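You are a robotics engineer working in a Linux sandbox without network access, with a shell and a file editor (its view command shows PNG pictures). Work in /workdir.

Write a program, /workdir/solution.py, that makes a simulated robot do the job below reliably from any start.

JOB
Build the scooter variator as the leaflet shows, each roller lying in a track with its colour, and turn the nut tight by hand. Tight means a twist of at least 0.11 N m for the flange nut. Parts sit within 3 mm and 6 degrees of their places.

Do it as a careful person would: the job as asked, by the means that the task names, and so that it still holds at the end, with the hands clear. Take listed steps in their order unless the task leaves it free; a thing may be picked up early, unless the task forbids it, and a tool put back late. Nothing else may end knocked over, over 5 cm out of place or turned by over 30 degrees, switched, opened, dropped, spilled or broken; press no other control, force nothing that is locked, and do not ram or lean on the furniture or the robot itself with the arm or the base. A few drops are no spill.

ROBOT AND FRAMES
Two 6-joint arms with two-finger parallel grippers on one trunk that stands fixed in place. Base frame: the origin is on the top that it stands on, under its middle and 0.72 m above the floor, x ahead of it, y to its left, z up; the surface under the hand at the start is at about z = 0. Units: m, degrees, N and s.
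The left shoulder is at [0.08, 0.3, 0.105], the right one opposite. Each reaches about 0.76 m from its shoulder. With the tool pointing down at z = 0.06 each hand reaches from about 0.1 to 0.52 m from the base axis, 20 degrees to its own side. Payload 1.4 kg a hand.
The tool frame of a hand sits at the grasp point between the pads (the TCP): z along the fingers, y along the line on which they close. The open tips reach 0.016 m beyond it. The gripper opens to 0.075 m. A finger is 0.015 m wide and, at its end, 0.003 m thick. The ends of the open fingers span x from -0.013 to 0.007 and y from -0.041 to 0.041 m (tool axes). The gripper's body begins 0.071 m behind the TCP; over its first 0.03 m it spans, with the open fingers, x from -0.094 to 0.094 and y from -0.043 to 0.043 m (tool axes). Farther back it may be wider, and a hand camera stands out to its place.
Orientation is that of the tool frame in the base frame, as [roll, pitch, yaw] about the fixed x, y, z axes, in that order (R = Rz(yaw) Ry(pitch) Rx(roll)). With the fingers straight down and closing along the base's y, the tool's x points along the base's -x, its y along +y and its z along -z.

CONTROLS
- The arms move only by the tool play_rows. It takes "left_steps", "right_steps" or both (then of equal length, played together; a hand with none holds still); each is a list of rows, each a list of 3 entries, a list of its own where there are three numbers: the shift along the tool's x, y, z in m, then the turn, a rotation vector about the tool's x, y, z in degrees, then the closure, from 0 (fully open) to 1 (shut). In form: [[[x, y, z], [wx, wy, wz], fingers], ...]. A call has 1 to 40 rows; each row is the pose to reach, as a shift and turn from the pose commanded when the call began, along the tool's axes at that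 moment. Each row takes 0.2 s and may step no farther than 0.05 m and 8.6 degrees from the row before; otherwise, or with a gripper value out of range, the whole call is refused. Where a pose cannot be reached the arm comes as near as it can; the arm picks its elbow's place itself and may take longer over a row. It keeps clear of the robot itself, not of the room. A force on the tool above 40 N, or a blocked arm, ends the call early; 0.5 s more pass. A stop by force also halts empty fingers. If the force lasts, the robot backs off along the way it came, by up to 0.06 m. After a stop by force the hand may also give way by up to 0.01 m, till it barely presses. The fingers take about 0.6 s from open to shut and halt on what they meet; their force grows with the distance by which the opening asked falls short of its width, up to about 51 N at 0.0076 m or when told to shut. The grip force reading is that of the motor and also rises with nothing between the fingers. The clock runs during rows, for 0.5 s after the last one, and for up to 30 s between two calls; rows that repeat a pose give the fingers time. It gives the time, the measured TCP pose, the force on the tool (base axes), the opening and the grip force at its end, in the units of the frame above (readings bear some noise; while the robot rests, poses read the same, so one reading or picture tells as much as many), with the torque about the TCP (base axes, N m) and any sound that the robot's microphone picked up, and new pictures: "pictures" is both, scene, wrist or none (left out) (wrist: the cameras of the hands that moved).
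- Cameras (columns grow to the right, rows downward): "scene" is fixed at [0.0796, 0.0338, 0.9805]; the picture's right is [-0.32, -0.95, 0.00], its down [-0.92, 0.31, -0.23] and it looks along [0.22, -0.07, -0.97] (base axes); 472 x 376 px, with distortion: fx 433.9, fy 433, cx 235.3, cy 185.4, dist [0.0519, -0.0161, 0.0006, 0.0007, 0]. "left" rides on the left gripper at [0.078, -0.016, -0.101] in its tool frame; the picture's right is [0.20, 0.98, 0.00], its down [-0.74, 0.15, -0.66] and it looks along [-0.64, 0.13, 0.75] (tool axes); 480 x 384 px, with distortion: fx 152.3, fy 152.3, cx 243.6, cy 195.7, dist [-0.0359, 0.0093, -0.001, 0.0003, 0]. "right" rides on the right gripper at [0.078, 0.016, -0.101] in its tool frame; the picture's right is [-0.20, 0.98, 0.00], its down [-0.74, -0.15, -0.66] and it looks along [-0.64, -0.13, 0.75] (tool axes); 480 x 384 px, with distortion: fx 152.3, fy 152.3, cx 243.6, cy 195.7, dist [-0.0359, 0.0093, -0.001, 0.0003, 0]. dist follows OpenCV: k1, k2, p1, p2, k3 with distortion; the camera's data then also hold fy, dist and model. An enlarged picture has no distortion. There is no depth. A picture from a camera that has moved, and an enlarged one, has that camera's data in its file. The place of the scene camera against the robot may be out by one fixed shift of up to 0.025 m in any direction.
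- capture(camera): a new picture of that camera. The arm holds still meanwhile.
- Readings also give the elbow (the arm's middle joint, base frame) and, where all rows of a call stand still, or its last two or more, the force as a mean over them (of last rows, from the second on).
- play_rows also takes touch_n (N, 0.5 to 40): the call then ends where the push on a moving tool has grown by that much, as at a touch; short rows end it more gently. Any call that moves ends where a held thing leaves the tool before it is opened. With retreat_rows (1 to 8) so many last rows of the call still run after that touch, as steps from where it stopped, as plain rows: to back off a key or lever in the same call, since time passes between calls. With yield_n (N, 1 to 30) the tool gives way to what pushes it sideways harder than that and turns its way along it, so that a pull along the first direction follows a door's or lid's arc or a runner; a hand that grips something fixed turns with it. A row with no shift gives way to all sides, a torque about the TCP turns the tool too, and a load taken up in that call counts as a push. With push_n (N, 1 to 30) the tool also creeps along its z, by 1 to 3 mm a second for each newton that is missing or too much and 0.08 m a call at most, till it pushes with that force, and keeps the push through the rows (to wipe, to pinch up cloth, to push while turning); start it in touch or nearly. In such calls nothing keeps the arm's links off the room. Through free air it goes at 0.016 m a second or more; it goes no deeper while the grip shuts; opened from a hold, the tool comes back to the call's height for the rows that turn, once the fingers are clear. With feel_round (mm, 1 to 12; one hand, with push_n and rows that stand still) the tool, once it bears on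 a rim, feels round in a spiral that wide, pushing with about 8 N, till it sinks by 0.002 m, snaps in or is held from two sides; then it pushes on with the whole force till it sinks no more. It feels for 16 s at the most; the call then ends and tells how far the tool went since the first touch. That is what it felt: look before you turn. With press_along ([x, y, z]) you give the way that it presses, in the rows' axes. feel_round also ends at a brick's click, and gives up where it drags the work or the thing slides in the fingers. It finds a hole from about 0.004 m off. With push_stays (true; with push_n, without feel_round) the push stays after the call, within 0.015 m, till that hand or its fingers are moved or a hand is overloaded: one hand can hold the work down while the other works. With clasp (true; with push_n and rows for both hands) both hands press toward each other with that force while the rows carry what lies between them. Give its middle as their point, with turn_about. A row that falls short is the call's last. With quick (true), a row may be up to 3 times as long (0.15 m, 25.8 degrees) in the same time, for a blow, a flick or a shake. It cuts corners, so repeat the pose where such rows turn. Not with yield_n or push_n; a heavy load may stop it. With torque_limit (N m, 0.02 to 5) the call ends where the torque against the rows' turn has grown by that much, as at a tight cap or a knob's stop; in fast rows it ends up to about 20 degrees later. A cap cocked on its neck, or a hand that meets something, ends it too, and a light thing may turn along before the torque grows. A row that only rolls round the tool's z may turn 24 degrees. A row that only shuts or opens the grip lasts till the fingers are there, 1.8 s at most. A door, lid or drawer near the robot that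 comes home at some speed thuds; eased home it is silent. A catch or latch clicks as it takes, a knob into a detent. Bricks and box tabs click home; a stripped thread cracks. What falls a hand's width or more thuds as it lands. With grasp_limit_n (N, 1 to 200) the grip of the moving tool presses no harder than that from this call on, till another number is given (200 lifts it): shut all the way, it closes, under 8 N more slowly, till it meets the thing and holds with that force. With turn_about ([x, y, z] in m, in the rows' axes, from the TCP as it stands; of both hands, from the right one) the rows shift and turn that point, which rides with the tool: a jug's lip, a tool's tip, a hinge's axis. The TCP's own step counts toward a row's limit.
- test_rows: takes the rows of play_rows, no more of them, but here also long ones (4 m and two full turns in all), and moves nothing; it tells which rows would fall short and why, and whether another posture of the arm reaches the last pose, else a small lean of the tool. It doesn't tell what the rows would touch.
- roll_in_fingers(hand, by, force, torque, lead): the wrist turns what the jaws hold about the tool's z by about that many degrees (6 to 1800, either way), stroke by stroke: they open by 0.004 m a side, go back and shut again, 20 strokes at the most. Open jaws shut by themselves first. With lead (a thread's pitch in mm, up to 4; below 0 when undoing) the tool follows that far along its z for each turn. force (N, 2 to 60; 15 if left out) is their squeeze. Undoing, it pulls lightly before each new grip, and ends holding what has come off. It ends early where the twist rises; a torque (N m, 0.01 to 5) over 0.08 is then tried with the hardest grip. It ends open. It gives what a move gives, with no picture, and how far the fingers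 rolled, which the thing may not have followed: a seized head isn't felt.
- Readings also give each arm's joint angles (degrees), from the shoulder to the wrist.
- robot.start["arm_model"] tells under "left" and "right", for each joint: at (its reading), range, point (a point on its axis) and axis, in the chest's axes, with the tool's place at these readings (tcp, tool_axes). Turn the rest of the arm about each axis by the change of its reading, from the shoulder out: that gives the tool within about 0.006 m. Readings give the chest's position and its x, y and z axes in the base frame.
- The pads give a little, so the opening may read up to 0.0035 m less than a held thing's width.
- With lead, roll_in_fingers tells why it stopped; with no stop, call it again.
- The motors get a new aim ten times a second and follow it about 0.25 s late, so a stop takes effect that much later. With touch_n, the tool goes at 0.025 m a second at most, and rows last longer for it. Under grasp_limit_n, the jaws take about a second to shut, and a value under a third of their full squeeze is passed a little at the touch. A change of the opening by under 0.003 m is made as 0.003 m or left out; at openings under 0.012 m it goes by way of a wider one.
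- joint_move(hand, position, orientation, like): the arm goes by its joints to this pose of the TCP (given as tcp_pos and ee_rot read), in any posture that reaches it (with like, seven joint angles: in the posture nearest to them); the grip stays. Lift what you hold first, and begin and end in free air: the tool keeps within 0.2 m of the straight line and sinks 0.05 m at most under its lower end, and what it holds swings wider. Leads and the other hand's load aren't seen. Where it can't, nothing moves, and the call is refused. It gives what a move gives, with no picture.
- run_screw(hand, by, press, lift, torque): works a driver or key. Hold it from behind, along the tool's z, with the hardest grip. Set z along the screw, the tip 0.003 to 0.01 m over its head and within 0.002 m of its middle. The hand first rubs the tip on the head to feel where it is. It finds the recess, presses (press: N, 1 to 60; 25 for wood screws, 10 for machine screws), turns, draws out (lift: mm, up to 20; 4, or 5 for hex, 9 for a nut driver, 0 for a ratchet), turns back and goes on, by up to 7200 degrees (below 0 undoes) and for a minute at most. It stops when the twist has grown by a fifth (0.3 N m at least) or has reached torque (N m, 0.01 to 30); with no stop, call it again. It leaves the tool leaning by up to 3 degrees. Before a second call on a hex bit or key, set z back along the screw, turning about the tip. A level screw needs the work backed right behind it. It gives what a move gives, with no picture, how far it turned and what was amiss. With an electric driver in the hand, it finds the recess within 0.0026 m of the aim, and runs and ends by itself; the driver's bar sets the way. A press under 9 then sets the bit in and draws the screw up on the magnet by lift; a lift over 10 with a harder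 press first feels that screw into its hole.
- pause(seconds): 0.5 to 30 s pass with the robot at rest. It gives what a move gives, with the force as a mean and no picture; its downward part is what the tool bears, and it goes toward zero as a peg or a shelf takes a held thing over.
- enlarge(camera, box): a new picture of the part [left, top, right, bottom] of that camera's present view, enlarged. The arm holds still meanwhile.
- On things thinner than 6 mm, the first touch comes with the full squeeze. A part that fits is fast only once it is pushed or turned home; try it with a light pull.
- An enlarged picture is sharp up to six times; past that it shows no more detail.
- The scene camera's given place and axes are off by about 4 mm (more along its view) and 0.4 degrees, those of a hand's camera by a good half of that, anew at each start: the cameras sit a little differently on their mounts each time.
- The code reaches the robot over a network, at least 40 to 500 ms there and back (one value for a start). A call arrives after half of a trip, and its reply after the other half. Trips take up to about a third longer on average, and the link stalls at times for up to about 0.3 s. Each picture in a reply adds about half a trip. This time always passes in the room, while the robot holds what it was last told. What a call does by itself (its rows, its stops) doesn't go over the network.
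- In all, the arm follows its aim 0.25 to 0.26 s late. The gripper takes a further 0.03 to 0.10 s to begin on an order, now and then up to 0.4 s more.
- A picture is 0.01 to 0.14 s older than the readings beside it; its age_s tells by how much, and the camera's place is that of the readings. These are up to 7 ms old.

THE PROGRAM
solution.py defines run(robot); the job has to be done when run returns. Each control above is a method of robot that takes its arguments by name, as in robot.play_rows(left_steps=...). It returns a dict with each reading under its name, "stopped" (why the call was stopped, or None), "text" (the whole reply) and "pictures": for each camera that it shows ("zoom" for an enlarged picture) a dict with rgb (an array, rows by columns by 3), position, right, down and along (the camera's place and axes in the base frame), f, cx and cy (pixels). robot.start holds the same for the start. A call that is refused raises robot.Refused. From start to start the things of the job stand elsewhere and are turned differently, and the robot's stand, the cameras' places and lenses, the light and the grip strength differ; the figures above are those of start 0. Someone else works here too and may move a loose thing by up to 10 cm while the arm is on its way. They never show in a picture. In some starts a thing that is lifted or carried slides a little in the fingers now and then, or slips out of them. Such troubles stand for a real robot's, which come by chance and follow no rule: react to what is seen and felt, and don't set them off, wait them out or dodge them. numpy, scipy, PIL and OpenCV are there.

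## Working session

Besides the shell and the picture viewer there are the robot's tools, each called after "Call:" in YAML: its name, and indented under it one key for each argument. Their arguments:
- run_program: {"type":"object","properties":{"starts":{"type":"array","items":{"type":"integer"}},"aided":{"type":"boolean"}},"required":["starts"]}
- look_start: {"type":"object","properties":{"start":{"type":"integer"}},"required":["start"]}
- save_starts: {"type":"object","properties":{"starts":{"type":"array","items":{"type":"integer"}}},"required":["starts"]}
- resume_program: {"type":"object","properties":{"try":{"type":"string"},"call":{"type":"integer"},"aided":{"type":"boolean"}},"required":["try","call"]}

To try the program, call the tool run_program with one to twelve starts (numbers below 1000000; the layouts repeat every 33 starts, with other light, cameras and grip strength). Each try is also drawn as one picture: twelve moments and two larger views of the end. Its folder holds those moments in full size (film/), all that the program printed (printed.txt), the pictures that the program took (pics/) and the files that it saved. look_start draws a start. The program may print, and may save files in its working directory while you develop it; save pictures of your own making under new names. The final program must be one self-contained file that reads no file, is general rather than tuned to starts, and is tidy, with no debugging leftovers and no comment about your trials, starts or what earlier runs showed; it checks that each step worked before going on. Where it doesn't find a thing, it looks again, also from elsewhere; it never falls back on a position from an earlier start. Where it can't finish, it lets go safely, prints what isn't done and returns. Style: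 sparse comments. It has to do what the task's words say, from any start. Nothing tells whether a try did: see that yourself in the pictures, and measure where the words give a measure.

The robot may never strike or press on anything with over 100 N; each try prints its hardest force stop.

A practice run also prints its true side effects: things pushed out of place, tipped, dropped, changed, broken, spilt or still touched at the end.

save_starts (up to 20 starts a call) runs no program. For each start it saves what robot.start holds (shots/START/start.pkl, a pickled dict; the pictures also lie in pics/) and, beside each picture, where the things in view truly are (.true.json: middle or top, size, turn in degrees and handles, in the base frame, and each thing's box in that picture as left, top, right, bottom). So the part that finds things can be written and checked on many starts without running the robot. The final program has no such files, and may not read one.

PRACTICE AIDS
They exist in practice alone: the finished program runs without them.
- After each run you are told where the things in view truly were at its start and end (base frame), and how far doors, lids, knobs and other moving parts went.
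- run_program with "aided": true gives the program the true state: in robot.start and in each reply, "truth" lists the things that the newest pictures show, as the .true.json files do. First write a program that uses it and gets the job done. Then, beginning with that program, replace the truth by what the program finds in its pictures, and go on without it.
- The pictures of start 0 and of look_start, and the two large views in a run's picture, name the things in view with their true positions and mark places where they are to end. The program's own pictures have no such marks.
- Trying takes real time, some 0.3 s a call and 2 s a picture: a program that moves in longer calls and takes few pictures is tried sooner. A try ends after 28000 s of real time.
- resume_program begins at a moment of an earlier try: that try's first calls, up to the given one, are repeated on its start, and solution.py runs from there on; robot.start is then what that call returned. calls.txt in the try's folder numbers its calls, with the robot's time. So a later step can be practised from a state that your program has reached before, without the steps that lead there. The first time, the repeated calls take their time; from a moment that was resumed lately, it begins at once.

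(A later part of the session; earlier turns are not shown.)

```bash
cd /workdir && ls && wc -l src/*.py && cat mk.sh && cat dev/sb.sh && ls tries | tail -20
```

```text
dev
exp
mk.sh
mkr.sh
old
pics
runs
shots
solution.py
src
start0
view
  106 src/00_head.py
   77 src/10_shape.py
   20 src/12_solid.py
  158 src/15_models.py
  157 src/20_vision.py
  111 src/25_kinds.py
   97 src/30_kinematics.py
   69 src/33_eye.py
  151 src/35_arm.py
  159 src/40_room.py
  310 src/50_survey.py
  181 src/60_handle.py
  313 src/70_job.py
 1909 total
#!/bin/bash
cd /workdir; cat src/*.py dev/wrap.py "$@" > solution.py; python -c "import ast;ast.parse(open('/workdir/solution.py').read())"
#!/bin/bash
# sb.sh RUNDIR [before]
grep -v '^fit\|^ident\|^CHECK\|^twist\|^stroke' runs/$1/log.txt | cut -c1-${3:-170} | grep -B${2:-4} 'SETBACK\|SLID\|BLOCKED\|NOT HOME\|Traceback\|RELAY'ls: cannot access 'tries': No such file or directory
```

```bash
cd /workdir && cat src/00_head.py src/10_shape.py src/12_solid.py src/15_models.py
```

```text
"""Builds a scooter variator: sleeve, rollers, ramp plate, slide pieces, spacer and nut."""
from contextlib import suppress

import cv2
import numpy as np
from scipy.spatial import ConvexHull
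from scipy.spatial.transform import Rotation

MM = 1e-3
DEG = np.pi / 180
X, Y, Z = np.eye(3)


class Trouble(Exception):
    """The job can't go on; the message says why."""


class Setback(Trouble):
    """A step did not work and may be tried again."""


# ---------------------------------------------------------------- rigid motion

def pose(rot=np.eye(3), at=(0, 0, 0)):
    T = np.zeros(np.broadcast_shapes(np.shape(rot)[:-2], np.shape(at)[:-1]) + (4, 4))
    T[..., :3, :3], T[..., :3, 3], T[..., 3, 3] = rot, at, 1
    return T


def shift(x=0.0, y=0.0, z=0.0):
    return pose(at=(x, y, z))


def rotation(vector):
    return cv2.Rodrigues(np.array(vector, float))[0]


def turn(axis, degrees):
    K, a = skew(axis), np.asarray(degrees, float)[..., None, None] * DEG
    return pose(np.eye(3) + np.sin(a) * K + (1 - np.cos(a)) * K @ K)


def rotvec(rot):
    return Rotation.from_matrix(rot[:3, :3]).as_rotvec()


def inverse(T):
    return np.linalg.inv(T)


def apply(T, points):
    """Takes one pose with any points, or a stack of poses with a list of points."""
    moved = np.asarray(points) @ np.swapaxes(T[..., :3, :3], -1, -2)
    return moved + (T[:3, 3] if T.ndim == 2 else T[..., None, :3, 3])


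def motion(step):
    return pose(rotation(step[3:]), step[:3])


def between(A, B):
    """The step, in A's axes, that leads from A to B."""
    D = inverse(A) @ B
    return np.r_[D[:3, 3], rotvec(D)]


def skew(v):
    return np.array([[0, -v[2], v[1]], [v[2], 0, -v[0]], [-v[1], v[0], 0]])


def adjoint(T):
    """Carries a small step from the frame T to the frame that T is given in."""
    R = T[:3, :3]
    return np.block([[R, skew(T[:3, 3]) @ R], [np.zeros((3, 3)), R]])


def norm(v):
    return np.linalg.norm(v, axis=-1)


def unit(v):
    return v / np.maximum(norm(v), 1e-12)[..., None]


def angle(a, b):
    return np.arccos(np.clip(unit(a) @ unit(b), -1, 1)) / DEG


def heading(v):
    return np.arctan2(v[..., 1], v[..., 0]) / DEG


def wrap(degrees, period=360):
    return (degrees + period / 2) % period - period / 2


def spread(mm, degrees):
    """A covariance of a pose from its standard deviations."""
    return np.diag(np.r_[np.ones(3) * mm * MM, np.ones(3) * degrees * DEG] ** 2)


def rigid(columns):
    U, _, V = np.linalg.svd(np.array(columns, float).T)
    return U @ V


# ---------------------------------------------------------------- shapes

def polygon(radius, sides, z, start=0.0):
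    a = (start + np.arange(sides) * 360 / sides) * DEG
    return np.c_[radius * np.cos(a), radius * np.sin(a), np.full(sides, z)]


def rectangle(x0, x1, y, z):
    return np.array([[x0, -y, z], [x1, -y, z], [x1, y, z], [x0, y, z]], float)


class Shape:
    """The edges that a thing shows and the solids that hide them. Sizes are given in mm."""

    def __init__(self, step):
        self.step, self.frame = step, pose()
        self.points, self.tangents = np.zeros((0, 3)), np.zeros((0, 3))
        self.barrels, self.hulls, self.tubes = [], [], []

    def _add(self, points, tangents):
        self.points = np.vstack([self.points, apply(self.frame, points * MM)])
        self.tangents = np.vstack([self.tangents, unit(tangents) @ self.frame[:3, :3].T])

    def _samples(self, length):
        n = max(1, int(length / self.step))
        return (np.arange(n) + 0.5) / n

    def line(self, *corners):
        for a, b in zip(np.array(corners[:-1], float), np.array(corners[1:], float)):
            t = 0.06 + 0.88 * self._samples(norm(b - a))
            self._add(a + t[:, None] * (b - a), np.tile(b - a, (len(t), 1)))

    def loop(self, corners):
        self.line(*corners, corners[0])

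    def ring(self, radius, z, start=0, end=360):
        a = (start + (end - start) * self._samples(radius * (end - start) * DEG)) * DEG
        self._add(np.c_[radius * np.cos(a), radius * np.sin(a), 0 * a + z], np.c_[-np.sin(a), np.cos(a), 0 * a])

    def barrel(self, radius, z0, z1):
        self.barrels.append((self.frame, radius * MM, (z0 + (z1 - z0) * self._samples(z1 - z0)) * MM))

    def hull(self, *corners):
        planes = ConvexHull(apply(self.frame, np.vstack(corners) * MM)).equations
        self.hulls.append(np.unique(planes.round(7), axis=0))

    def tube(self, inner, outer, z0, z1):
        self.tubes.append((inverse(self.frame), np.array([inner, outer, z0, z1]) * MM))

    def edges(self, eye):
        points, tangents = [self.points], [self.tangents]
        for frame, radius, heights in self.barrels:
            e = apply(inverse(frame), eye)
            half = np.arccos(min(1, radius / max(norm(e[:2]), 1e-6)))
            for a in np.arctan2(e[1], e[0]) + np.array([-half, half]):
                points.append(apply(frame, heights[:, None] * Z + [radius * np.cos(a), radius * np.sin(a), 0]))
                tangents.append(np.tile(frame[:3, 2], (len(heights), 1)))
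        return np.vstack(points), np.vstack(tangents)

    def hides(self, eye, points, grow):
        """Which of the points the solids, grown by so much, hide from the eye."""
        hidden = np.zeros(len(points), bool)
        for planes in self.hulls:
            near = planes[:, :3] @ eye + planes[:, 3] - grow
            rise = (points - eye) @ planes[:, :3].T
            t = -near / np.where(np.abs(rise) < 1e-12, 1e-12, rise)
            hidden |= np.where(rise < 0, t, 0).max(1).clip(0) < np.where(rise < 0, 1, t).min(1).clip(None, 1)
        for back, (inner, outer, z0, z1) in self.tubes:
            e = apply(back, eye)
            d = apply(back, points) - e
            t = np.sort((np.array([z0 - grow, z1 + grow]) - e[2]) / (d[:, 2:] + 1e-12), 1).clip(0, 1)
            closest = (-(d[:, :2] @ e[:2]) / (norm(d[:, :2]) ** 2 + 1e-12)).clip(t[:, 0], t[:, 1])
            r = [norm(e[:2] + s[:, None] * d[:, :2]) for s in (t[:, 0], t[:, 1], closest)]
            hidden |= (t[:, 1] > t[:, 0]) & (r[2] < outer + grow) & (np.maximum(r[0], r[1]) > inner - grow)
        return hidden


class Solid:
    """An obstacle: a prism whose plan is a rectangle with a round margin, or only its wall. Sizes in mm."""

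    def __init__(self, T, z0, z1, radius=0.0, half=(0, 0), wall=None):
        self.pose, self.back, self.sizes = T, inverse(T), (z0, z1, radius, half, wall)

    def moved(self, T):
        return Solid(T @ self.pose, *self.sizes)

    def distance(self, points):
        z0, z1, radius, half, wall = self.sizes
        p = apply(self.back, points) / MM
        x, y = np.abs(p[..., 0]) - half[0], np.abs(p[..., 1]) - half[1]
        side = np.hypot(x.clip(0), y.clip(0)) + np.maximum(x, y).clip(None, 0) - radius
        if wall:
            side = np.maximum(side, -side - wall)
        end = np.maximum(z0 - p[..., 2], p[..., 2] - z1)
        return (np.hypot(side.clip(0), end.clip(0)) + np.maximum(side, end).clip(None, 0)) * MM


TRACKS = 30 + 60 * np.arange(6)
FINS = 60 + 120 * np.arange(3)
SHAFT_TOP = 95.1 * MM


def fixture_shape():
    """The pulley half, clamped on its base plate around the shaft."""
    s = Shape(2)

    def bolt(x, y, top):
        s.frame = shift(x * MM, y * MM)
        s.loop(polygon(5.45, 6, top))
        s.ring(6.38, top - 5.35)
        s.hull(polygon(5.45, 6, top), polygon(5.45, 6, top - 5.35))

    for radius, z in (52.43, 58.04), (56, 57.2), (56, 36.9), (11.54, 50.2), (14.97, 49.55), (4.75, 95.1):
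        s.ring(radius, z)
    for sizes in (52.43, 56, 37, 57.2), (0, 56, 37, 42.5), (11.54, 15, 42, 49.7), (0, 7, 42, 74), (0, 5.9, 74, 94), (0, 4.7, 90, 95.1):
        s.tube(*sizes)
    s.barrel(6.96, 53, 73)
    s.barrel(5.96, 77, 92)
    s.loop(rectangle(-80, 80, 80, 6))
    s.hull(rectangle(-80, 80, 80, 6), rectangle(-80, 80, 80, 0))
    for x, y, _ in rectangle(-69.06, 69.06, 69.06, 0):
        bolt(x, y, 13)
    for a in TRACKS:
        s.frame = turn(Z, a)
        s.line((27.05, -7.58, 43.2), (27.05, 7.58, 43.2))
        s.line((44, -7.58, 51), (52.08, -7.58, 54.7), (52.08, 7.58, 54.7), (44, 7.58, 51))
        s.hull(rectangle(27.05, 52.08, 7.58, 43.2), rectangle(52, 52.08, 7.58, 54.7))
        for side in -1, 1:
            s.line((20, side * 9.14, 52.2), (50, side * 9.14, 52.2))
            s.line((20, side * 10.3, 52.1), (50, side * 10.3, 52.1))
            s.hull([(r, side * y, z) for r in (18, 51) for y, z in ((8, 42), (8, 49.7), (9.14, 52.2), (10.3, 52.1), (10.3, 42))])
        s.frame = s.frame @ shift(44 * MM, 0, 51 * MM) @ turn(Y, -24.7)
        s.ring(4.06, 0)
    for a in FINS:
        s.frame = turn(Z, a)
        for side in -1, 1:
            s.line(*[(r, side * y, z) for r, y, z in ((42.03, 2, 51), (42.03, 2, 67.05), (52.63, 2, 67.05), (52.63, 2, 51))])
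            s.line(*[(r, side * y, z) for r, y, z in ((42.03, 2, 67.05), (42.03, 0.68, 70.2), (52.63, 0.68, 70.2), (52.63, 2, 67.05))])
        s.hull(rectangle(42.03, 52.63, 2, 42), rectangle(42.03, 52.63, 2, 67.05), rectangle(42.03, 52.63, 0.68, 70.2))
        s.frame = turn(Z, a + 30)
        s.loop(rectangle(53.2, 69.1, 6.6, 61.75))
        s.hull(rectangle(53.2, 69.1, 6.6, 61.75), rectangle(53.2, 69.1, 6.6, 58))
        s.hull(rectangle(59, 69.1, 7, 58), rectangle(59, 69.1, 7, 6))
        bolt(*apply(s.frame, [63.1, 0, 0])[:2], 67.8)
    return s


def fixture_solids():
    solids = [Solid(pose(), 0, 6, half=(80, 80)), Solid(pose(), 0, 52.2, 56), Solid(pose(), 0, 58, 56, wall=3.6),
              Solid(pose(), 0, 74, 7), Solid(pose(), 0, 95.1, 6)]
    solids += [Solid(shift(*corner * MM), 0, 13, 6.4) for corner in rectangle(-69, 69, 69, 0)]
    for a in FINS:
        post = turn(Z, a + 30) @ shift(62 * MM)
        solids += [Solid(turn(Z, a) @ shift(47.3 * MM), 0, 70.2, half=(5.3, 2)),
                   Solid(post, 0, 62, half=(8.5, 7)), Solid(post, 0, 68, 7)]
    return solids


def finger_corners(side, opening):
    """Front and back edges of a finger, inside and outside, from the tip up: 4 x 4 points in mm."""
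    levels = [(16, -4, 0, 3.1), (6, -14.5, 0.15, 4.9), (-10.45, -29, 1, 7.95), (-40, -57, 2.7, 19.9)]
    points = [[(6.5, inner, z), (6.5, outer, z), (back, inner + 2.5, z), (back, inner, z)] for z, back, inner, outer in levels]
    return (np.array(points) + Y * opening / MM / 2) * [1, side, 1]


def finger_shape(opening):
    s = Shape(1)
    for side in -1, 1:
        c = finger_corners(side, opening)
        s.line(*c[[0, 2, 3], 1])
        s.line(*c[1:, 3])
        s.line(c[0, 0], c[0, 1])
        s.hull(*c[:3])
        s.hull(*c[2:], c[3] + 1.2 * (c[3] - c[2]))
    return s


def ring_shape(inner, outer, height, bevel):
    s = Shape(1)
    for z in 0.8, height - 0.8:
        s.ring(inner, z)
    for z in bevel, height - bevel:
        s.ring(outer, z)
    s.barrel(outer, 1.5, height - 1.5)
    s.tube(inner, outer, bevel, height - bevel)
    return s


def roller_shape():
    """Its axis is y and its origin is its middle."""
    s = Shape(1)
    s.frame = turn(X, 90)
    for side in -1, 1:
        s.ring(8.96, side * 6.1)
        s.ring(8, side * 7)
        s.ring(6.4, side * 7)
    s.barrel(8.96, -6, 6)
    s.tube(0, 8.96, -6.1, 6.1)
    s.tube(0, 8, -7, 7)
    return s


def plate_shape():
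    """It has a notch at +x."""
    s = Shape(2)
    for radius, z in (13.63, 11.15), (7.03, 11.15), (14, 3.15):
        s.ring(radius, z)
    s.tube(7.03, 13.63, 3, 11.15)
    s.tube(7.03, 36.5, 0, 3.1)
    a = np.linspace(7.86, 112.14, 7) * DEG
    rim = np.c_[50.65 * np.cos(a), 50.65 * np.sin(a), 0 * a + 3.15]
    for notch in 0, 120, 240:
        s.frame = turn(Z, notch)
        s.line(rim[0] * [1, -1, 1], (36.55, -6.92, 3.15), (37.15, 0, 3.15), (36.55, 6.92, 3.15), *rim)
        s.hull(rim, rim * [1, 1, 0], [(12, 7, 3.1), (0, 14, 3.1)])
        for rib in 30, 90:
            s.frame = turn(Z, notch + rib)
            s.loop(rectangle(16.8, 45.45, 4.4, 3.4))
    return s


def piece_shape():
    """Its slot opens toward +x."""
    def outline(back, front, half, slot, z):
        corners = [(back, half), (front, half), (front, slot), (-1.57, slot)]
        return np.array([(x, -y, z) for x, y in corners] + [(x, y, z) for x, y in corners[::-1]])

    s = Shape(1)
    top, chin = outline(-7, 7, 9.03, 2.46, 17), outline(-7, 7, 9.03, 2.46, 7.5)
    neck, knee, foot = outline(-5.43, 7, 6.75, 2.46, 7.5), outline(-5.43, 7, 6.75, 2.46, 3.3), outline(-4.1, 7, 5.15, 3.7, 0)
    s.loop(top)
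    for level in chin, foot:
        s.line(*level[5:], *level[:3])
    for i in 0, 1, 2, 5, 6, 7:
        s.line(top[i], chin[i])
        s.line(neck[i], knee[i], foot[i])
    for block in [0, 1, 2, 3], [4, 5, 6, 7], [0, 3, 4, 7]:
        s.hull(top[block], chin[block])
        s.hull(neck[block], knee[block], foot[block])
    return s


def nut_shape():
    """Two of its flats face along y."""
    s = Shape(1)
    shoulder, root = polygon(9.85, 6, 10.85), polygon(9.85, 6, 2.45)
    for corners in polygon(6.38, 6, 12), shoulder, root:
        s.loop(corners)
    for a, b in zip(shoulder, root):
        s.line(a, b)
    s.ring(12, 1.9)
    s.ring(6.4, 0)
    s.hull(root, shoulder, polygon(8.6, 6, 12))
    s.tube(0, 12, 0, 1.9)
    return s
```

```bash
cd /workdir && cat src/20_vision.py src/25_kinds.py src/30_kinematics.py src/33_eye.py
```

```text
# ---------------------------------------------------------------- pictures

class Picture:
    """An undistorted picture. Points are given in its camera's frame."""

    def __init__(self, data):
        self.focal = np.array([data["f"], data.get("fy", data["f"])], float)
        self.centre = np.array([data["cx"], data["cy"]], float)
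        self.stated = pose(rigid([data["right"], data["down"], data["along"]]), data["position"])
        rgb = np.ascontiguousarray(data["rgb"], np.uint8)
        if data.get("dist") is not None:
            K = np.array([[self.focal[0], 0, self.centre[0]], [0, self.focal[1], self.centre[1]], [0, 0, 1]])
            grid = cv2.initUndistortRectifyMap(K, np.array(data["dist"], float), None, K, rgb.shape[1::-1], cv2.CV_32FC1)
            rgb = cv2.remap(rgb, *grid, cv2.INTER_CUBIC, borderMode=cv2.BORDER_REPLICATE)
        self.size = np.array(rgb.shape[1::-1])
        self.rgb = cv2.GaussianBlur(rgb.astype(np.float32), (0, 0), 0.8)
        self.slopes = [cv2.Sobel(self.rgb, -1, 1 - i, i, scale=1 / 8) for i in (0, 1)]
        self.grain = max(0.25, float(np.percentile(norm(self.slopes[0]), 40)))

    def project(self, points):
        return points[..., :2] / np.maximum(points[..., 2:], 1e-4) * self.focal + self.centre

    def rays(self, pixels):
        xy = (np.asarray(pixels, float) - self.centre) / self.focal
        return np.concatenate([xy, np.ones_like(xy[..., :1])], -1)

    def inside(self, pixels, margin=3):
        return ((pixels > margin) & (pixels < self.size - 1 - margin)).all(-1)

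    @staticmethod
    def sample(image, pixels):
        grid = pixels.reshape(len(pixels), -1, 2).astype(np.float32)
        values = cv2.remap(image, grid[..., 0], grid[..., 1], cv2.INTER_LINEAR, borderMode=cv2.BORDER_REPLICATE)
        return values.reshape(pixels.shape[:-1] + image.shape[2:])

    def colours(self, points):
        return self.sample(self.rgb, self.project(points))

    def outline(self, shape, T, blockers=()):
        """The visible edge points of a shape at T, with their normals in the picture."""
        eye = inverse(T)[:3, 3]
        points, tangents = shape.edges(eye)
        seen = apply(T, points)
        pixels = self.project(seen)
        along = self.project(seen + 0.1 * MM * tangents @ T[:3, :3].T) - pixels
        keep = self.inside(pixels) & (seen[:, 2] > 0.02) & (norm(along) * seen[:, 2] > 0.025 * MM * self.focal[0])
        keep[keep] = ~shape.hides(eye, points[keep], -0.2 * MM)
        for other, U, grow in blockers:
            back = inverse(U)
            keep[keep] = ~other.hides(back[:3, 3], apply(back, seen[keep]), grow)
        return points[keep], unit(along[keep])[:, ::-1] * [1, -1]

    def contrast(self, shape, T):
        """The share of a shape's silhouette along which it differs from what lies around."""
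        seen = apply(T, shape.edges(inverse(T)[:3, 3])[0])
        corners = cv2.convexHull(self.project(seen).astype(np.float32))[:, 0]
        corners = np.vstack([corners, corners[:1]])
        run = np.r_[0, norm(np.diff(corners, axis=0)).cumsum()]
        rim = np.stack([np.interp(np.linspace(0, run[-1], 48, endpoint=False), run, c) for c in corners.T], -1)
        out = unit(rim - rim.mean(0)) * max(2, 1.8 * MM * self.focal[0] / seen[:, 2].mean())
        inner, outer = (np.log(self.sample(self.rgb, rim + k * out) + 6) for k in (-1, 1.5))
        return (norm(inner - outer) > 0.2).mean()

    def crossings(self, pixels, normals, reach):
        """Offsets and strengths of the three best edges across each normal."""
        offsets = np.arange(-np.ceil(reach) - 1, np.ceil(reach) + 1.1, 0.5)
        beside = normals[:, None, None, ::-1] * [1, -1] * np.array([-2.0, 0, 2])[:, None]
        grid = pixels[:, None, None] + offsets[:, None, None] * normals[:, None, None] + beside
        gx, gy = (self.sample(g, grid).mean(2) for g in self.slopes)
        nx, ny = normals[:, 0, None, None], normals[:, 1, None, None]
        across, along = norm(gx * nx + gy * ny), norm(gx * ny - gy * nx)
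        a, b, c = across[:, :-2], across[:, 1:-1], across[:, 2:]
        peak = (b > a) & (b >= c) & (b > 2.2 * self.grain) & (b > 1.8 * along[:, 1:-1])
        where = offsets[1:-1] + 0.25 * (a - c) / np.minimum(a - 2 * b + c, -1e-6) * peak
        strength = np.where(peak, b / self.grain, 0)
        best = np.argsort(-strength, 1)[:, :3]
        return np.take_along_axis(where, best, 1), np.take_along_axis(strength, best, 1)

    def match(self, shape, T, blockers, reach):
        """Rows of a least-squares fit: slopes by the pose, offsets of the nearest edges, weights."""
        points, normals = self.outline(shape, T, blockers)
        if not len(points):
            return np.zeros((0, 6)), np.zeros(0), np.zeros(0)
        seen = apply(T, points)
        where, strength = self.crossings(self.project(seen), normals, reach)
        worth = np.minimum(1, strength / 10) * np.minimum(1, 3 * strength / (strength[:, :1] + 1e-9))
        worth *= np.clip(1 - (where / (reach + 0.5)) ** 2, 0, 1) ** 2
        pick = np.arange(len(points)), worth.argmax(1)
        n = normals * self.focal / seen[:, 2:]
        slope = np.c_[n, -(n * seen[:, :2]).sum(1) / seen[:, 2]] @ T[:3, :3]
        return np.c_[slope, np.cross(points, slope)], where[pick], worth[pick]


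class Fit:
    """A shape's pose in the camera's frame, refined on the edges in the pictures."""

    def __init__(self, pictures, shape, start, prior, covariance, blockers=(), reach=6):
        known, T = np.linalg.inv(covariance), start
        for r in [reach] * 3 + [max(2.5, reach / 2)] * 3 + [2.5] * 2 + [1.5] * 2:
            rows = [p.match(shape, T, blockers, r) for p in pictures]
            J, offset, weight = (np.concatenate(c) for c in zip(*rows))
            # Errors along an edge go together, so many points count for little more than few.
            scaled = weight * min(1, 40 / (weight.sum() + 1e-9)) / 0.35 ** 2
            self.information = J.T @ (J * scaled[:, None])
            pull = J.T @ (scaled * offset) + known @ between(T, prior)
            T = T @ motion(np.linalg.solve(self.information + known, pull))
        self.pose, self.covariance = T, np.linalg.inv(self.information + known)
        self.count = int(((weight > 0.1) & (np.abs(offset) < 1)).sum())
        self.share = self.count / max(len(offset), 12)
        self.merit = self.count - 0.45 * max(len(offset), 12)

    def weight(self, noise):
        """What the fit tells, given errors of that covariance which more edges would not reduce."""
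        return self.information @ np.linalg.inv(np.eye(6) + noise @ self.information)

    def fused(self, prior, covariance, radius):
        """The likeliest pose of a thing of that radius; its apparent size says little about how far off it is."""
        sight = np.r_[inverse(self.pose)[:3, 3] * 0.1 * MM / radius, 0, 0, 0]
        weight = self.weight(spread(0.15, 0.2 * MM / radius / DEG) + np.outer(sight, sight))
        return prior @ motion(np.linalg.solve(weight + np.linalg.inv(covariance), weight @ between(prior, self.pose)))


def search(picture, shape, poses, reach, blockers=()):
    """Slides each pose across the picture by up to reach; gives (score, slid pose, pose), the best first."""
    results, channels = [], {}
    for T in poses:
        points, normals = picture.outline(shape, T, blockers)
        if len(points) < 12:
            continue
        some = np.linspace(0, len(points) - 1, min(len(points), 160)).astype(int)
        seen, normals = apply(T, points[some]), normals[some]
        depth = np.median(seen[:, 2])
        n = int(min(reach / depth * picture.focal[0], 300) / 2) + 1
        bins = np.round(np.arctan2(normals[:, 1], normals[:, 0]) / np.pi * 8).astype(int) % 8
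        total = np.zeros((2 * n + 1, 2 * n + 1), np.float32)
        for (u, v), k in zip(np.round(picture.project(seen) / 2).astype(int), bins):
            if (k, n) not in channels:
                channels[k, n] = np.pad(edge_channel(picture, k), n)
            total += channels[k, n][v:v + 2 * n + 1, u:u + 2 * n + 1]
        v, u = np.unravel_index(total.argmax(), total.shape)
        slide = 2 * np.array([u - n, v - n]) / picture.focal * depth
        results.append((total[v, u] / max(len(seen), 30), shift(*slide) @ T, T))
    return sorted(results, key=lambda r: -r[0])


def edge_channel(picture, k):
    """Half-size map of how well edges with the k-th of eight directions show."""
    store = picture.__dict__.setdefault("channels", {})
    if k not in store:
        c, s = np.cos(k * np.pi / 8), np.sin(k * np.pi / 8)
        gx, gy = picture.slopes
        clear = norm(gx * c + gy * s) - 1.5 * norm(gx * s - gy * c) - 1.5 * picture.grain
        clear = np.clip(clear / (5 * picture.grain), 0, 1).astype(np.float32)
        store[k] = cv2.GaussianBlur(cv2.dilate(clear, np.ones((3, 3))), (0, 0), 1.5)[::2, ::2]
    return store[k]




# ---------------------------------------------------------------- the parts

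TIP = np.array([1.2, 0, 16]) * MM
DOWN = turn(Y, 180)
PITCHES = np.arange(-40, 41, 10.0)


def flat(poses):
    return np.reshape(poses, (-1, 4, 4))


def spins(step, axis=Z, period=360):
    return turn(axis, np.arange(0, period, step))


def upright(z0, z1, radius=0.0, half=(0, 0)):
    return Solid(pose(), z0, z1, radius, half)


class Grip:
    """Tool poses in a part's frame at which the pads hold it across a width, given in mm."""

    def __init__(self, width, holds):
        self.width, self.holds = width * MM, flat(holds)


def from_above(width, floor, step):
    """Grasps on a part's axis, with the lowest corner of the fingertips at a height of floor mm."""
    return Grip(width, [spins(step) @ shift(z=(floor + 5.3 * abs(np.sin(pitch * DEG))) * MM) @ DOWN @ turn(Y, pitch) @ shift(*-TIP)
                        for pitch in PITCHES])


def from_around(width, height, frames):
    """Grasps from all sides that close along the y of one of the frames."""
    return Grip(width, shift(z=height * MM) @ flat(flat(frames)[:, None] @ spins(10, Y))[:, None] @ spins(180) @ shift(*2 * MM * Z - TIP))


class Kind:
    """A sort of part. Its frame has z up as it lies in the variator. Sizes are given in mm.

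    Its first grip serves to fit it, the others to turn it over. It looks the same after each of its symmetries.
    Its lies are the ways it can rest on a top: a tilt, and the period in which its look repeats with the yaw.
    Coming down to its seat, it may first touch at mouth above it, and it is let go at drop above it."""

    def __init__(self, name, shape, solids, grips, symmetries, lies, mouth, drop=0.0, axis=0 * Z, ups=(Z,)):
        self.name, self.shape, self.solids, self.grips, self.symmetries = name, shape, solids, grips, flat(symmetries)
        self.mouth, self.drop, self.axis, self.ups = mouth * MM, drop * MM, axis, np.array(ups)
        self.rise = max(self.mouth - self.drop + 0.01, 0.02)
        self.middle = (shape.points.max(0) + shape.points.min(0)) / 2 * Z
        self.radius = norm(shape.points - self.middle).max()
        self.lies = [self.standing(spins(10, Z, period or 1) @ tilt) for tilt, period in lies]

    def standing(self, T):
        """The poses, shifted so that the part touches z = 0 with its middle over the origin."""
        lowest = np.minimum(apply(T, self.shape.points)[..., 2].min(-1), T[..., 2, 3])
        return pose(at=-apply(T, self.middle[None])[..., 0, :] * [1, 1, 0] - lowest[..., None] * Z) @ T

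    def tilt(self, T):
        """Degrees by which the part is off lying as it has to."""
        return np.arccos((T[..., 2, :3] @ self.ups.T).max(-1).clip(-1, 1)) / DEG


def roller(colour):
    by_faces = Grip(14, spins(180)[:, None] @ DOWN @ turn(Y, PITCHES) @ shift(*2 * MM * Z - TIP))
    grips = [by_faces, from_around(18, 0, spins(15, Y, 180) @ turn(Z, 90))]
    return Kind(colour + " roller", roller_shape(), [Solid(turn(X, 90), -7, 7, 9)], grips,
                spins(180)[:, None] @ turn(Y, np.arange(-80, 81, 10)), [(pose(), 180), (turn(X, 90), 0)],
                8.5, 3.5, Y, spins(5, Y)[:, :3, 2])


def ring(name, inner, outer, height, bevel, floor, mouth, drop):
    grips = [from_above(2 * outer, floor, 15), from_around(2 * outer, height / 2, spins(15, Z, 180))]
    return Kind(name, ring_shape(inner, outer, height, bevel), [upright(0, height, outer)], grips, spins(15),
                [(pose(), 0), (turn(Y, 90), 180)], mouth, drop, Z, (Z, -Z))


SLEEVE = ring("sleeve", 7.18, 10.55, 39.2, 0.9, 28, 72, 4)
RED, GREEN = roller("red"), roller("green")
PLATE = Kind("ramp plate", plate_shape(), [upright(0, 3.4, 51), upright(0, 11, 14)], [from_above(28, 5, 15)], spins(120),
             [(pose(), 120)], 33)
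PIECE = Kind("slide piece", piece_shape(), [upright(0, 17, half=(7, 9))],
             [from_above(18, 9.5, 180), from_around(18, 9.5, pose()), from_around(14, 9.5, turn(Z, 90))], pose(),
             [(tilt, 360) for tilt in (*spins(90, Y), turn(X, 90), turn(X, -90))], 12.5)
SPACER = ring("spacer", 7.18, 12.98, 8, 0.35, 2, 22, 0)
NUT = Kind("nut", nut_shape(), [upright(0, 2.4, 12), upright(0, 12, 9)],
           [from_above(17, 5.4, 60), from_around(24, 1.5, spins(15, Z, 180))], spins(60),
           [(pose(), 60), (turn(X, 111), 360), (DOWN, 60)], 7.6)
STOCK = {SLEEVE: 1, RED: 3, GREEN: 3, PLATE: 1, PIECE: 3, SPACER: 1, NUT: 1}
ROLLERS = RED, GREEN
GROOVE = 10.2 * MM
FIXTURE = fixture_shape()

TRACK_SEATS = turn(Z, TRACKS) @ shift(25 * MM, 0, 53 * MM)
SEATS = {SLEEVE: [shift(z=22.8 * MM)], PLATE: [turn(Z, FINS[0]) @ shift(z=62 * MM)], SPACER: [shift(z=73 * MM)],
         PIECE: turn(Z, FINS) @ shift(42.1 * MM, 0, 57.7 * MM), NUT: [shift(z=87.5 * MM)]}


class Part:
    def __init__(self, kind, T):
        self.kind, self.pose = kind, T

    def middle(self):
        return apply(self.pose, self.kind.middle)

    def heights(self):
        return apply(self.pose, self.kind.shape.points)[:, 2]

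    def solids(self):
        return [solid.moved(self.pose) for solid in self.kind.solids]
# ---------------------------------------------------------------- kinematics

# Joints: base turn, shoulder, elbow, wrist pitch, wrist yaw, roll; degrees, the same way round on both arms.
LOW = np.array([-145, -88, -58, -88, -88, -118.0])
HIGH = np.array([145, 118, 85, 88, 88, 118.0])
AXES = [Z, Y, Y, Y, -Z, X]
LINKS = [shift(0.02), shift(z=0.264), shift(0.245, 0, 0.06), shift(0.074), pose(), shift(0.1662, 0, -0.044) @ turn(Y, 90)]


def chain(base, q):
    """The frames of the six joints and of the tool."""
    frames, T = [], base
    for i in range(6):
        frames.append(T @ turn(AXES[i], q[..., i]))
        T = frames[-1] @ LINKS[i]
    return frames + [T]


def solve(base, tool):
    """Joint angles for a tool pose; NaN where it is too far off."""
    wrist = inverse(base) @ tool @ inverse(LINKS[5])
    swing = heading(wrist[..., :3, 3])
    wrist = shift(-LINKS[0][0, 3]) @ turn(Z, -swing) @ wrist
    pitch = np.arctan2(-wrist[..., 2, 0], wrist[..., 0, 0])
    yaw = -np.arcsin(wrist[..., 1, 0].clip(-1, 1)) / DEG
    roll = heading((turn(Z, yaw) @ turn(Y, -pitch / DEG) @ wrist)[..., 1:3, 1])
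    out, up = wrist[..., 0, 3] - LINKS[3][0, 3] * np.cos(pitch), wrist[..., 2, 3] + LINKS[3][0, 3] * np.sin(pitch)
    upper, fore = norm(LINKS[1][:3, 3]), norm(LINKS[2][:3, 3])
    cosine = (out ** 2 + up ** 2 - upper ** 2 - fore ** 2) / (2 * upper * fore)
    bend = np.where(np.abs(cosine) < 1, np.arccos(cosine.clip(-1, 1)), np.nan)
    shoulder = (np.arctan2(out, up) - np.arctan2(fore * np.sin(bend), upper + fore * np.cos(bend))) / DEG
    elbow = (bend - np.arctan2(LINKS[2][0, 3], LINKS[2][2, 3])) / DEG
    return np.stack([swing, shoulder, elbow, pitch / DEG - shoulder - elbow, yaw, roll], -1)


def leeway(q):
    """Degrees to the nearest joint limit."""
    return np.nan_to_num(np.minimum(q - LOW, HIGH - q).min(-1), nan=-99)


class Linkage:
    """Where an arm truly is for its readings: joint offsets, sag, the base's and the camera's seat."""
    SAG = np.array([0, 1.5, -1, 10, 11, 0])
    DOUBT = np.r_[[2.5] * 6, 0, 1.5, 2, 5, 6, 8, [3 * MM] * 3, [0.8 * DEG] * 3, [2 * MM] * 3, [0.3 * DEG] * 3]

    def __init__(self, base, mount, errors):
        self.offsets, self.sag = errors[:6], self.SAG + errors[6:12]
        self.base, self.mount = base @ motion(errors[12:18]), mount @ motion(errors[18:])

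    def _bend(self, q):
        frames = chain(pose(), q)
        weight = (frames[6] @ shift(-0.02, 0, -0.12))[..., :3, 3]
        levers = [(np.cross(Z, weight - f[..., :3, 3]) * (f[..., :3, :3] @ axis)).sum(-1) for f, axis in zip(frames, AXES)]
        return self.offsets + self.sag * np.stack(levers, -1)

    def frames(self, q):
        return chain(self.base, q + self._bend(q))

    def tool(self, q):
        return self.frames(q)[-1]

    def joints(self, tool):
        q = solve(self.base, tool)
        return q - self._bend(q - self._bend(q))


class Calibration:
    """A Kalman filter. A model is a function that gives a pose in a camera's frame for a state."""

    def __init__(self):
        self.state, self.covariance = np.zeros(0), np.zeros((0, 0))

    def enrol(self, doubt):
        n = len(self.state)
        self.state = np.r_[self.state, 0 * doubt]
        self.covariance = np.pad(self.covariance, (0, len(doubt))) + np.diag(np.r_[np.zeros(n), doubt ** 2])
        return slice(n, len(self.state))

    def _slopes(self, model):
        T = model(self.state)
        return T, np.array([between(T, model(self.state + e)) / 1e-5 for e in 1e-5 * np.eye(len(self.state))]).T

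    def expect(self, model):
        T, J = self._slopes(model)
        return T, J @ self.covariance @ J.T

    def learn(self, model, fit, noise):
        """noise is what the model leaves unexplained, as a covariance in the camera's frame."""
        carry = adjoint(inverse(fit.pose))
        weight = fit.weight(carry @ noise @ carry.T)
        before = self.state
        for _ in range(2):
            T, J = self._slopes(model)
            gain = self.covariance @ J.T @ np.linalg.solve(np.eye(6) + weight @ J @ self.covariance @ J.T, weight)
            self.state = before + gain @ (between(T, fit.pose) + J @ (self.state - before))
        self.covariance -= gain @ J @ self.covariance
        self.covariance = (self.covariance + self.covariance.T) / 2


# ---------------------------------------------------------------- cameras

class Eye:
    """A camera whose true pose the calibration learns."""
    NOISE = spread(0.35, 0.1)

    def __init__(self, robot, name, calibration):
        self.robot, self.name, self.calibration = robot, name, calibration
        self.lens = Picture(robot.start["pictures"][name])

    def blockers(self):
        return []

    def capture(self):
        return Picture(self.robot.capture(camera=self.name)["pictures"][self.name])

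    def zoom(self, point, radius):
        seen, size = apply(inverse(self.camera()), point), self.lens.size
        half = size / 2 * np.clip(radius * norm(seen) / seen[2] ** 2 * self.lens.focal[1] / (size[1] / 2), 1 / 6, 1)
        centre = np.clip(self.lens.project(seen), half, size - half)
        box = np.round([centre - half, centre + half]).astype(int).ravel().tolist()
        return Picture(self.robot.enlarge(camera=self.name, box=box)["pictures"]["zoom"])

    def onto(self, point, height):
        """Where the line of sight through a point meets that height."""
        eye = self.camera()[:3, 3]
        return eye + (point - eye) * (height - eye[2]) / (point[2] - eye[2])

    def doubt(self, T):
        """How unsure the camera's own pose makes a thing at T."""
        seen, covariance = self.calibration.expect(lambda state: inverse(self.camera(state)) @ T)
        carry = adjoint(inverse(seen))
        return covariance + carry @ self.NOISE @ carry.T

    def locate(self, picture, shape, groups, reach, tries=2, free=False):
        """Fits a shape near the likeliest poses of each group; unless free, at their height and tilt.

        Gives the best fit, with its place in the base frame."""
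        camera, blockers, middle = self.camera(), self.blockers(), shape.points.mean(0)
        slack = spread([10, 10, 6], 12) if free else spread([10, 10, 0.3], [0.3, 0.3, 10])

        def levelled(seen, start):
            T = camera @ seen
            rot = turn(Z, rotvec(T @ inverse(start))[2] / DEG) @ pose(start[:3, :3])
            return shift(*self.onto(apply(T, middle), apply(start, middle)[2]) - apply(rot, middle)) @ rot

        fits = []
        for _, seen, start in [r for poses in groups for r in search(picture, shape, inverse(camera) @ poses, reach, blockers)[:tries]]:
            start = camera @ start
            for _, seen, _ in search(picture, shape, [inverse(camera) @ levelled(seen, start)], reach / 2, blockers):
                T = levelled(seen, start)
                carry, seen = adjoint(pose(T[:3, :3].T)), inverse(camera) @ T
                fit = Fit([picture], shape, seen, seen, self.doubt(T) + carry @ slack @ carry.T, blockers)
                fit.place = camera @ fit.pose if free else levelled(fit.pose, start)
                fits.append(fit)
        return max(fits, key=lambda fit: fit.merit, default=None)


class SceneCamera(Eye):
    NOISE = spread(1, 0.05)

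    def __init__(self, robot, calibration):
        super().__init__(robot, "scene", calibration)
        self.slot = calibration.enrol(np.r_[[12 * MM] * 3, [0.4 * DEG] * 3])

    def camera(self, state=None):
        return self.lens.stated @ motion((self.calibration.state if state is None else state)[self.slot])
```

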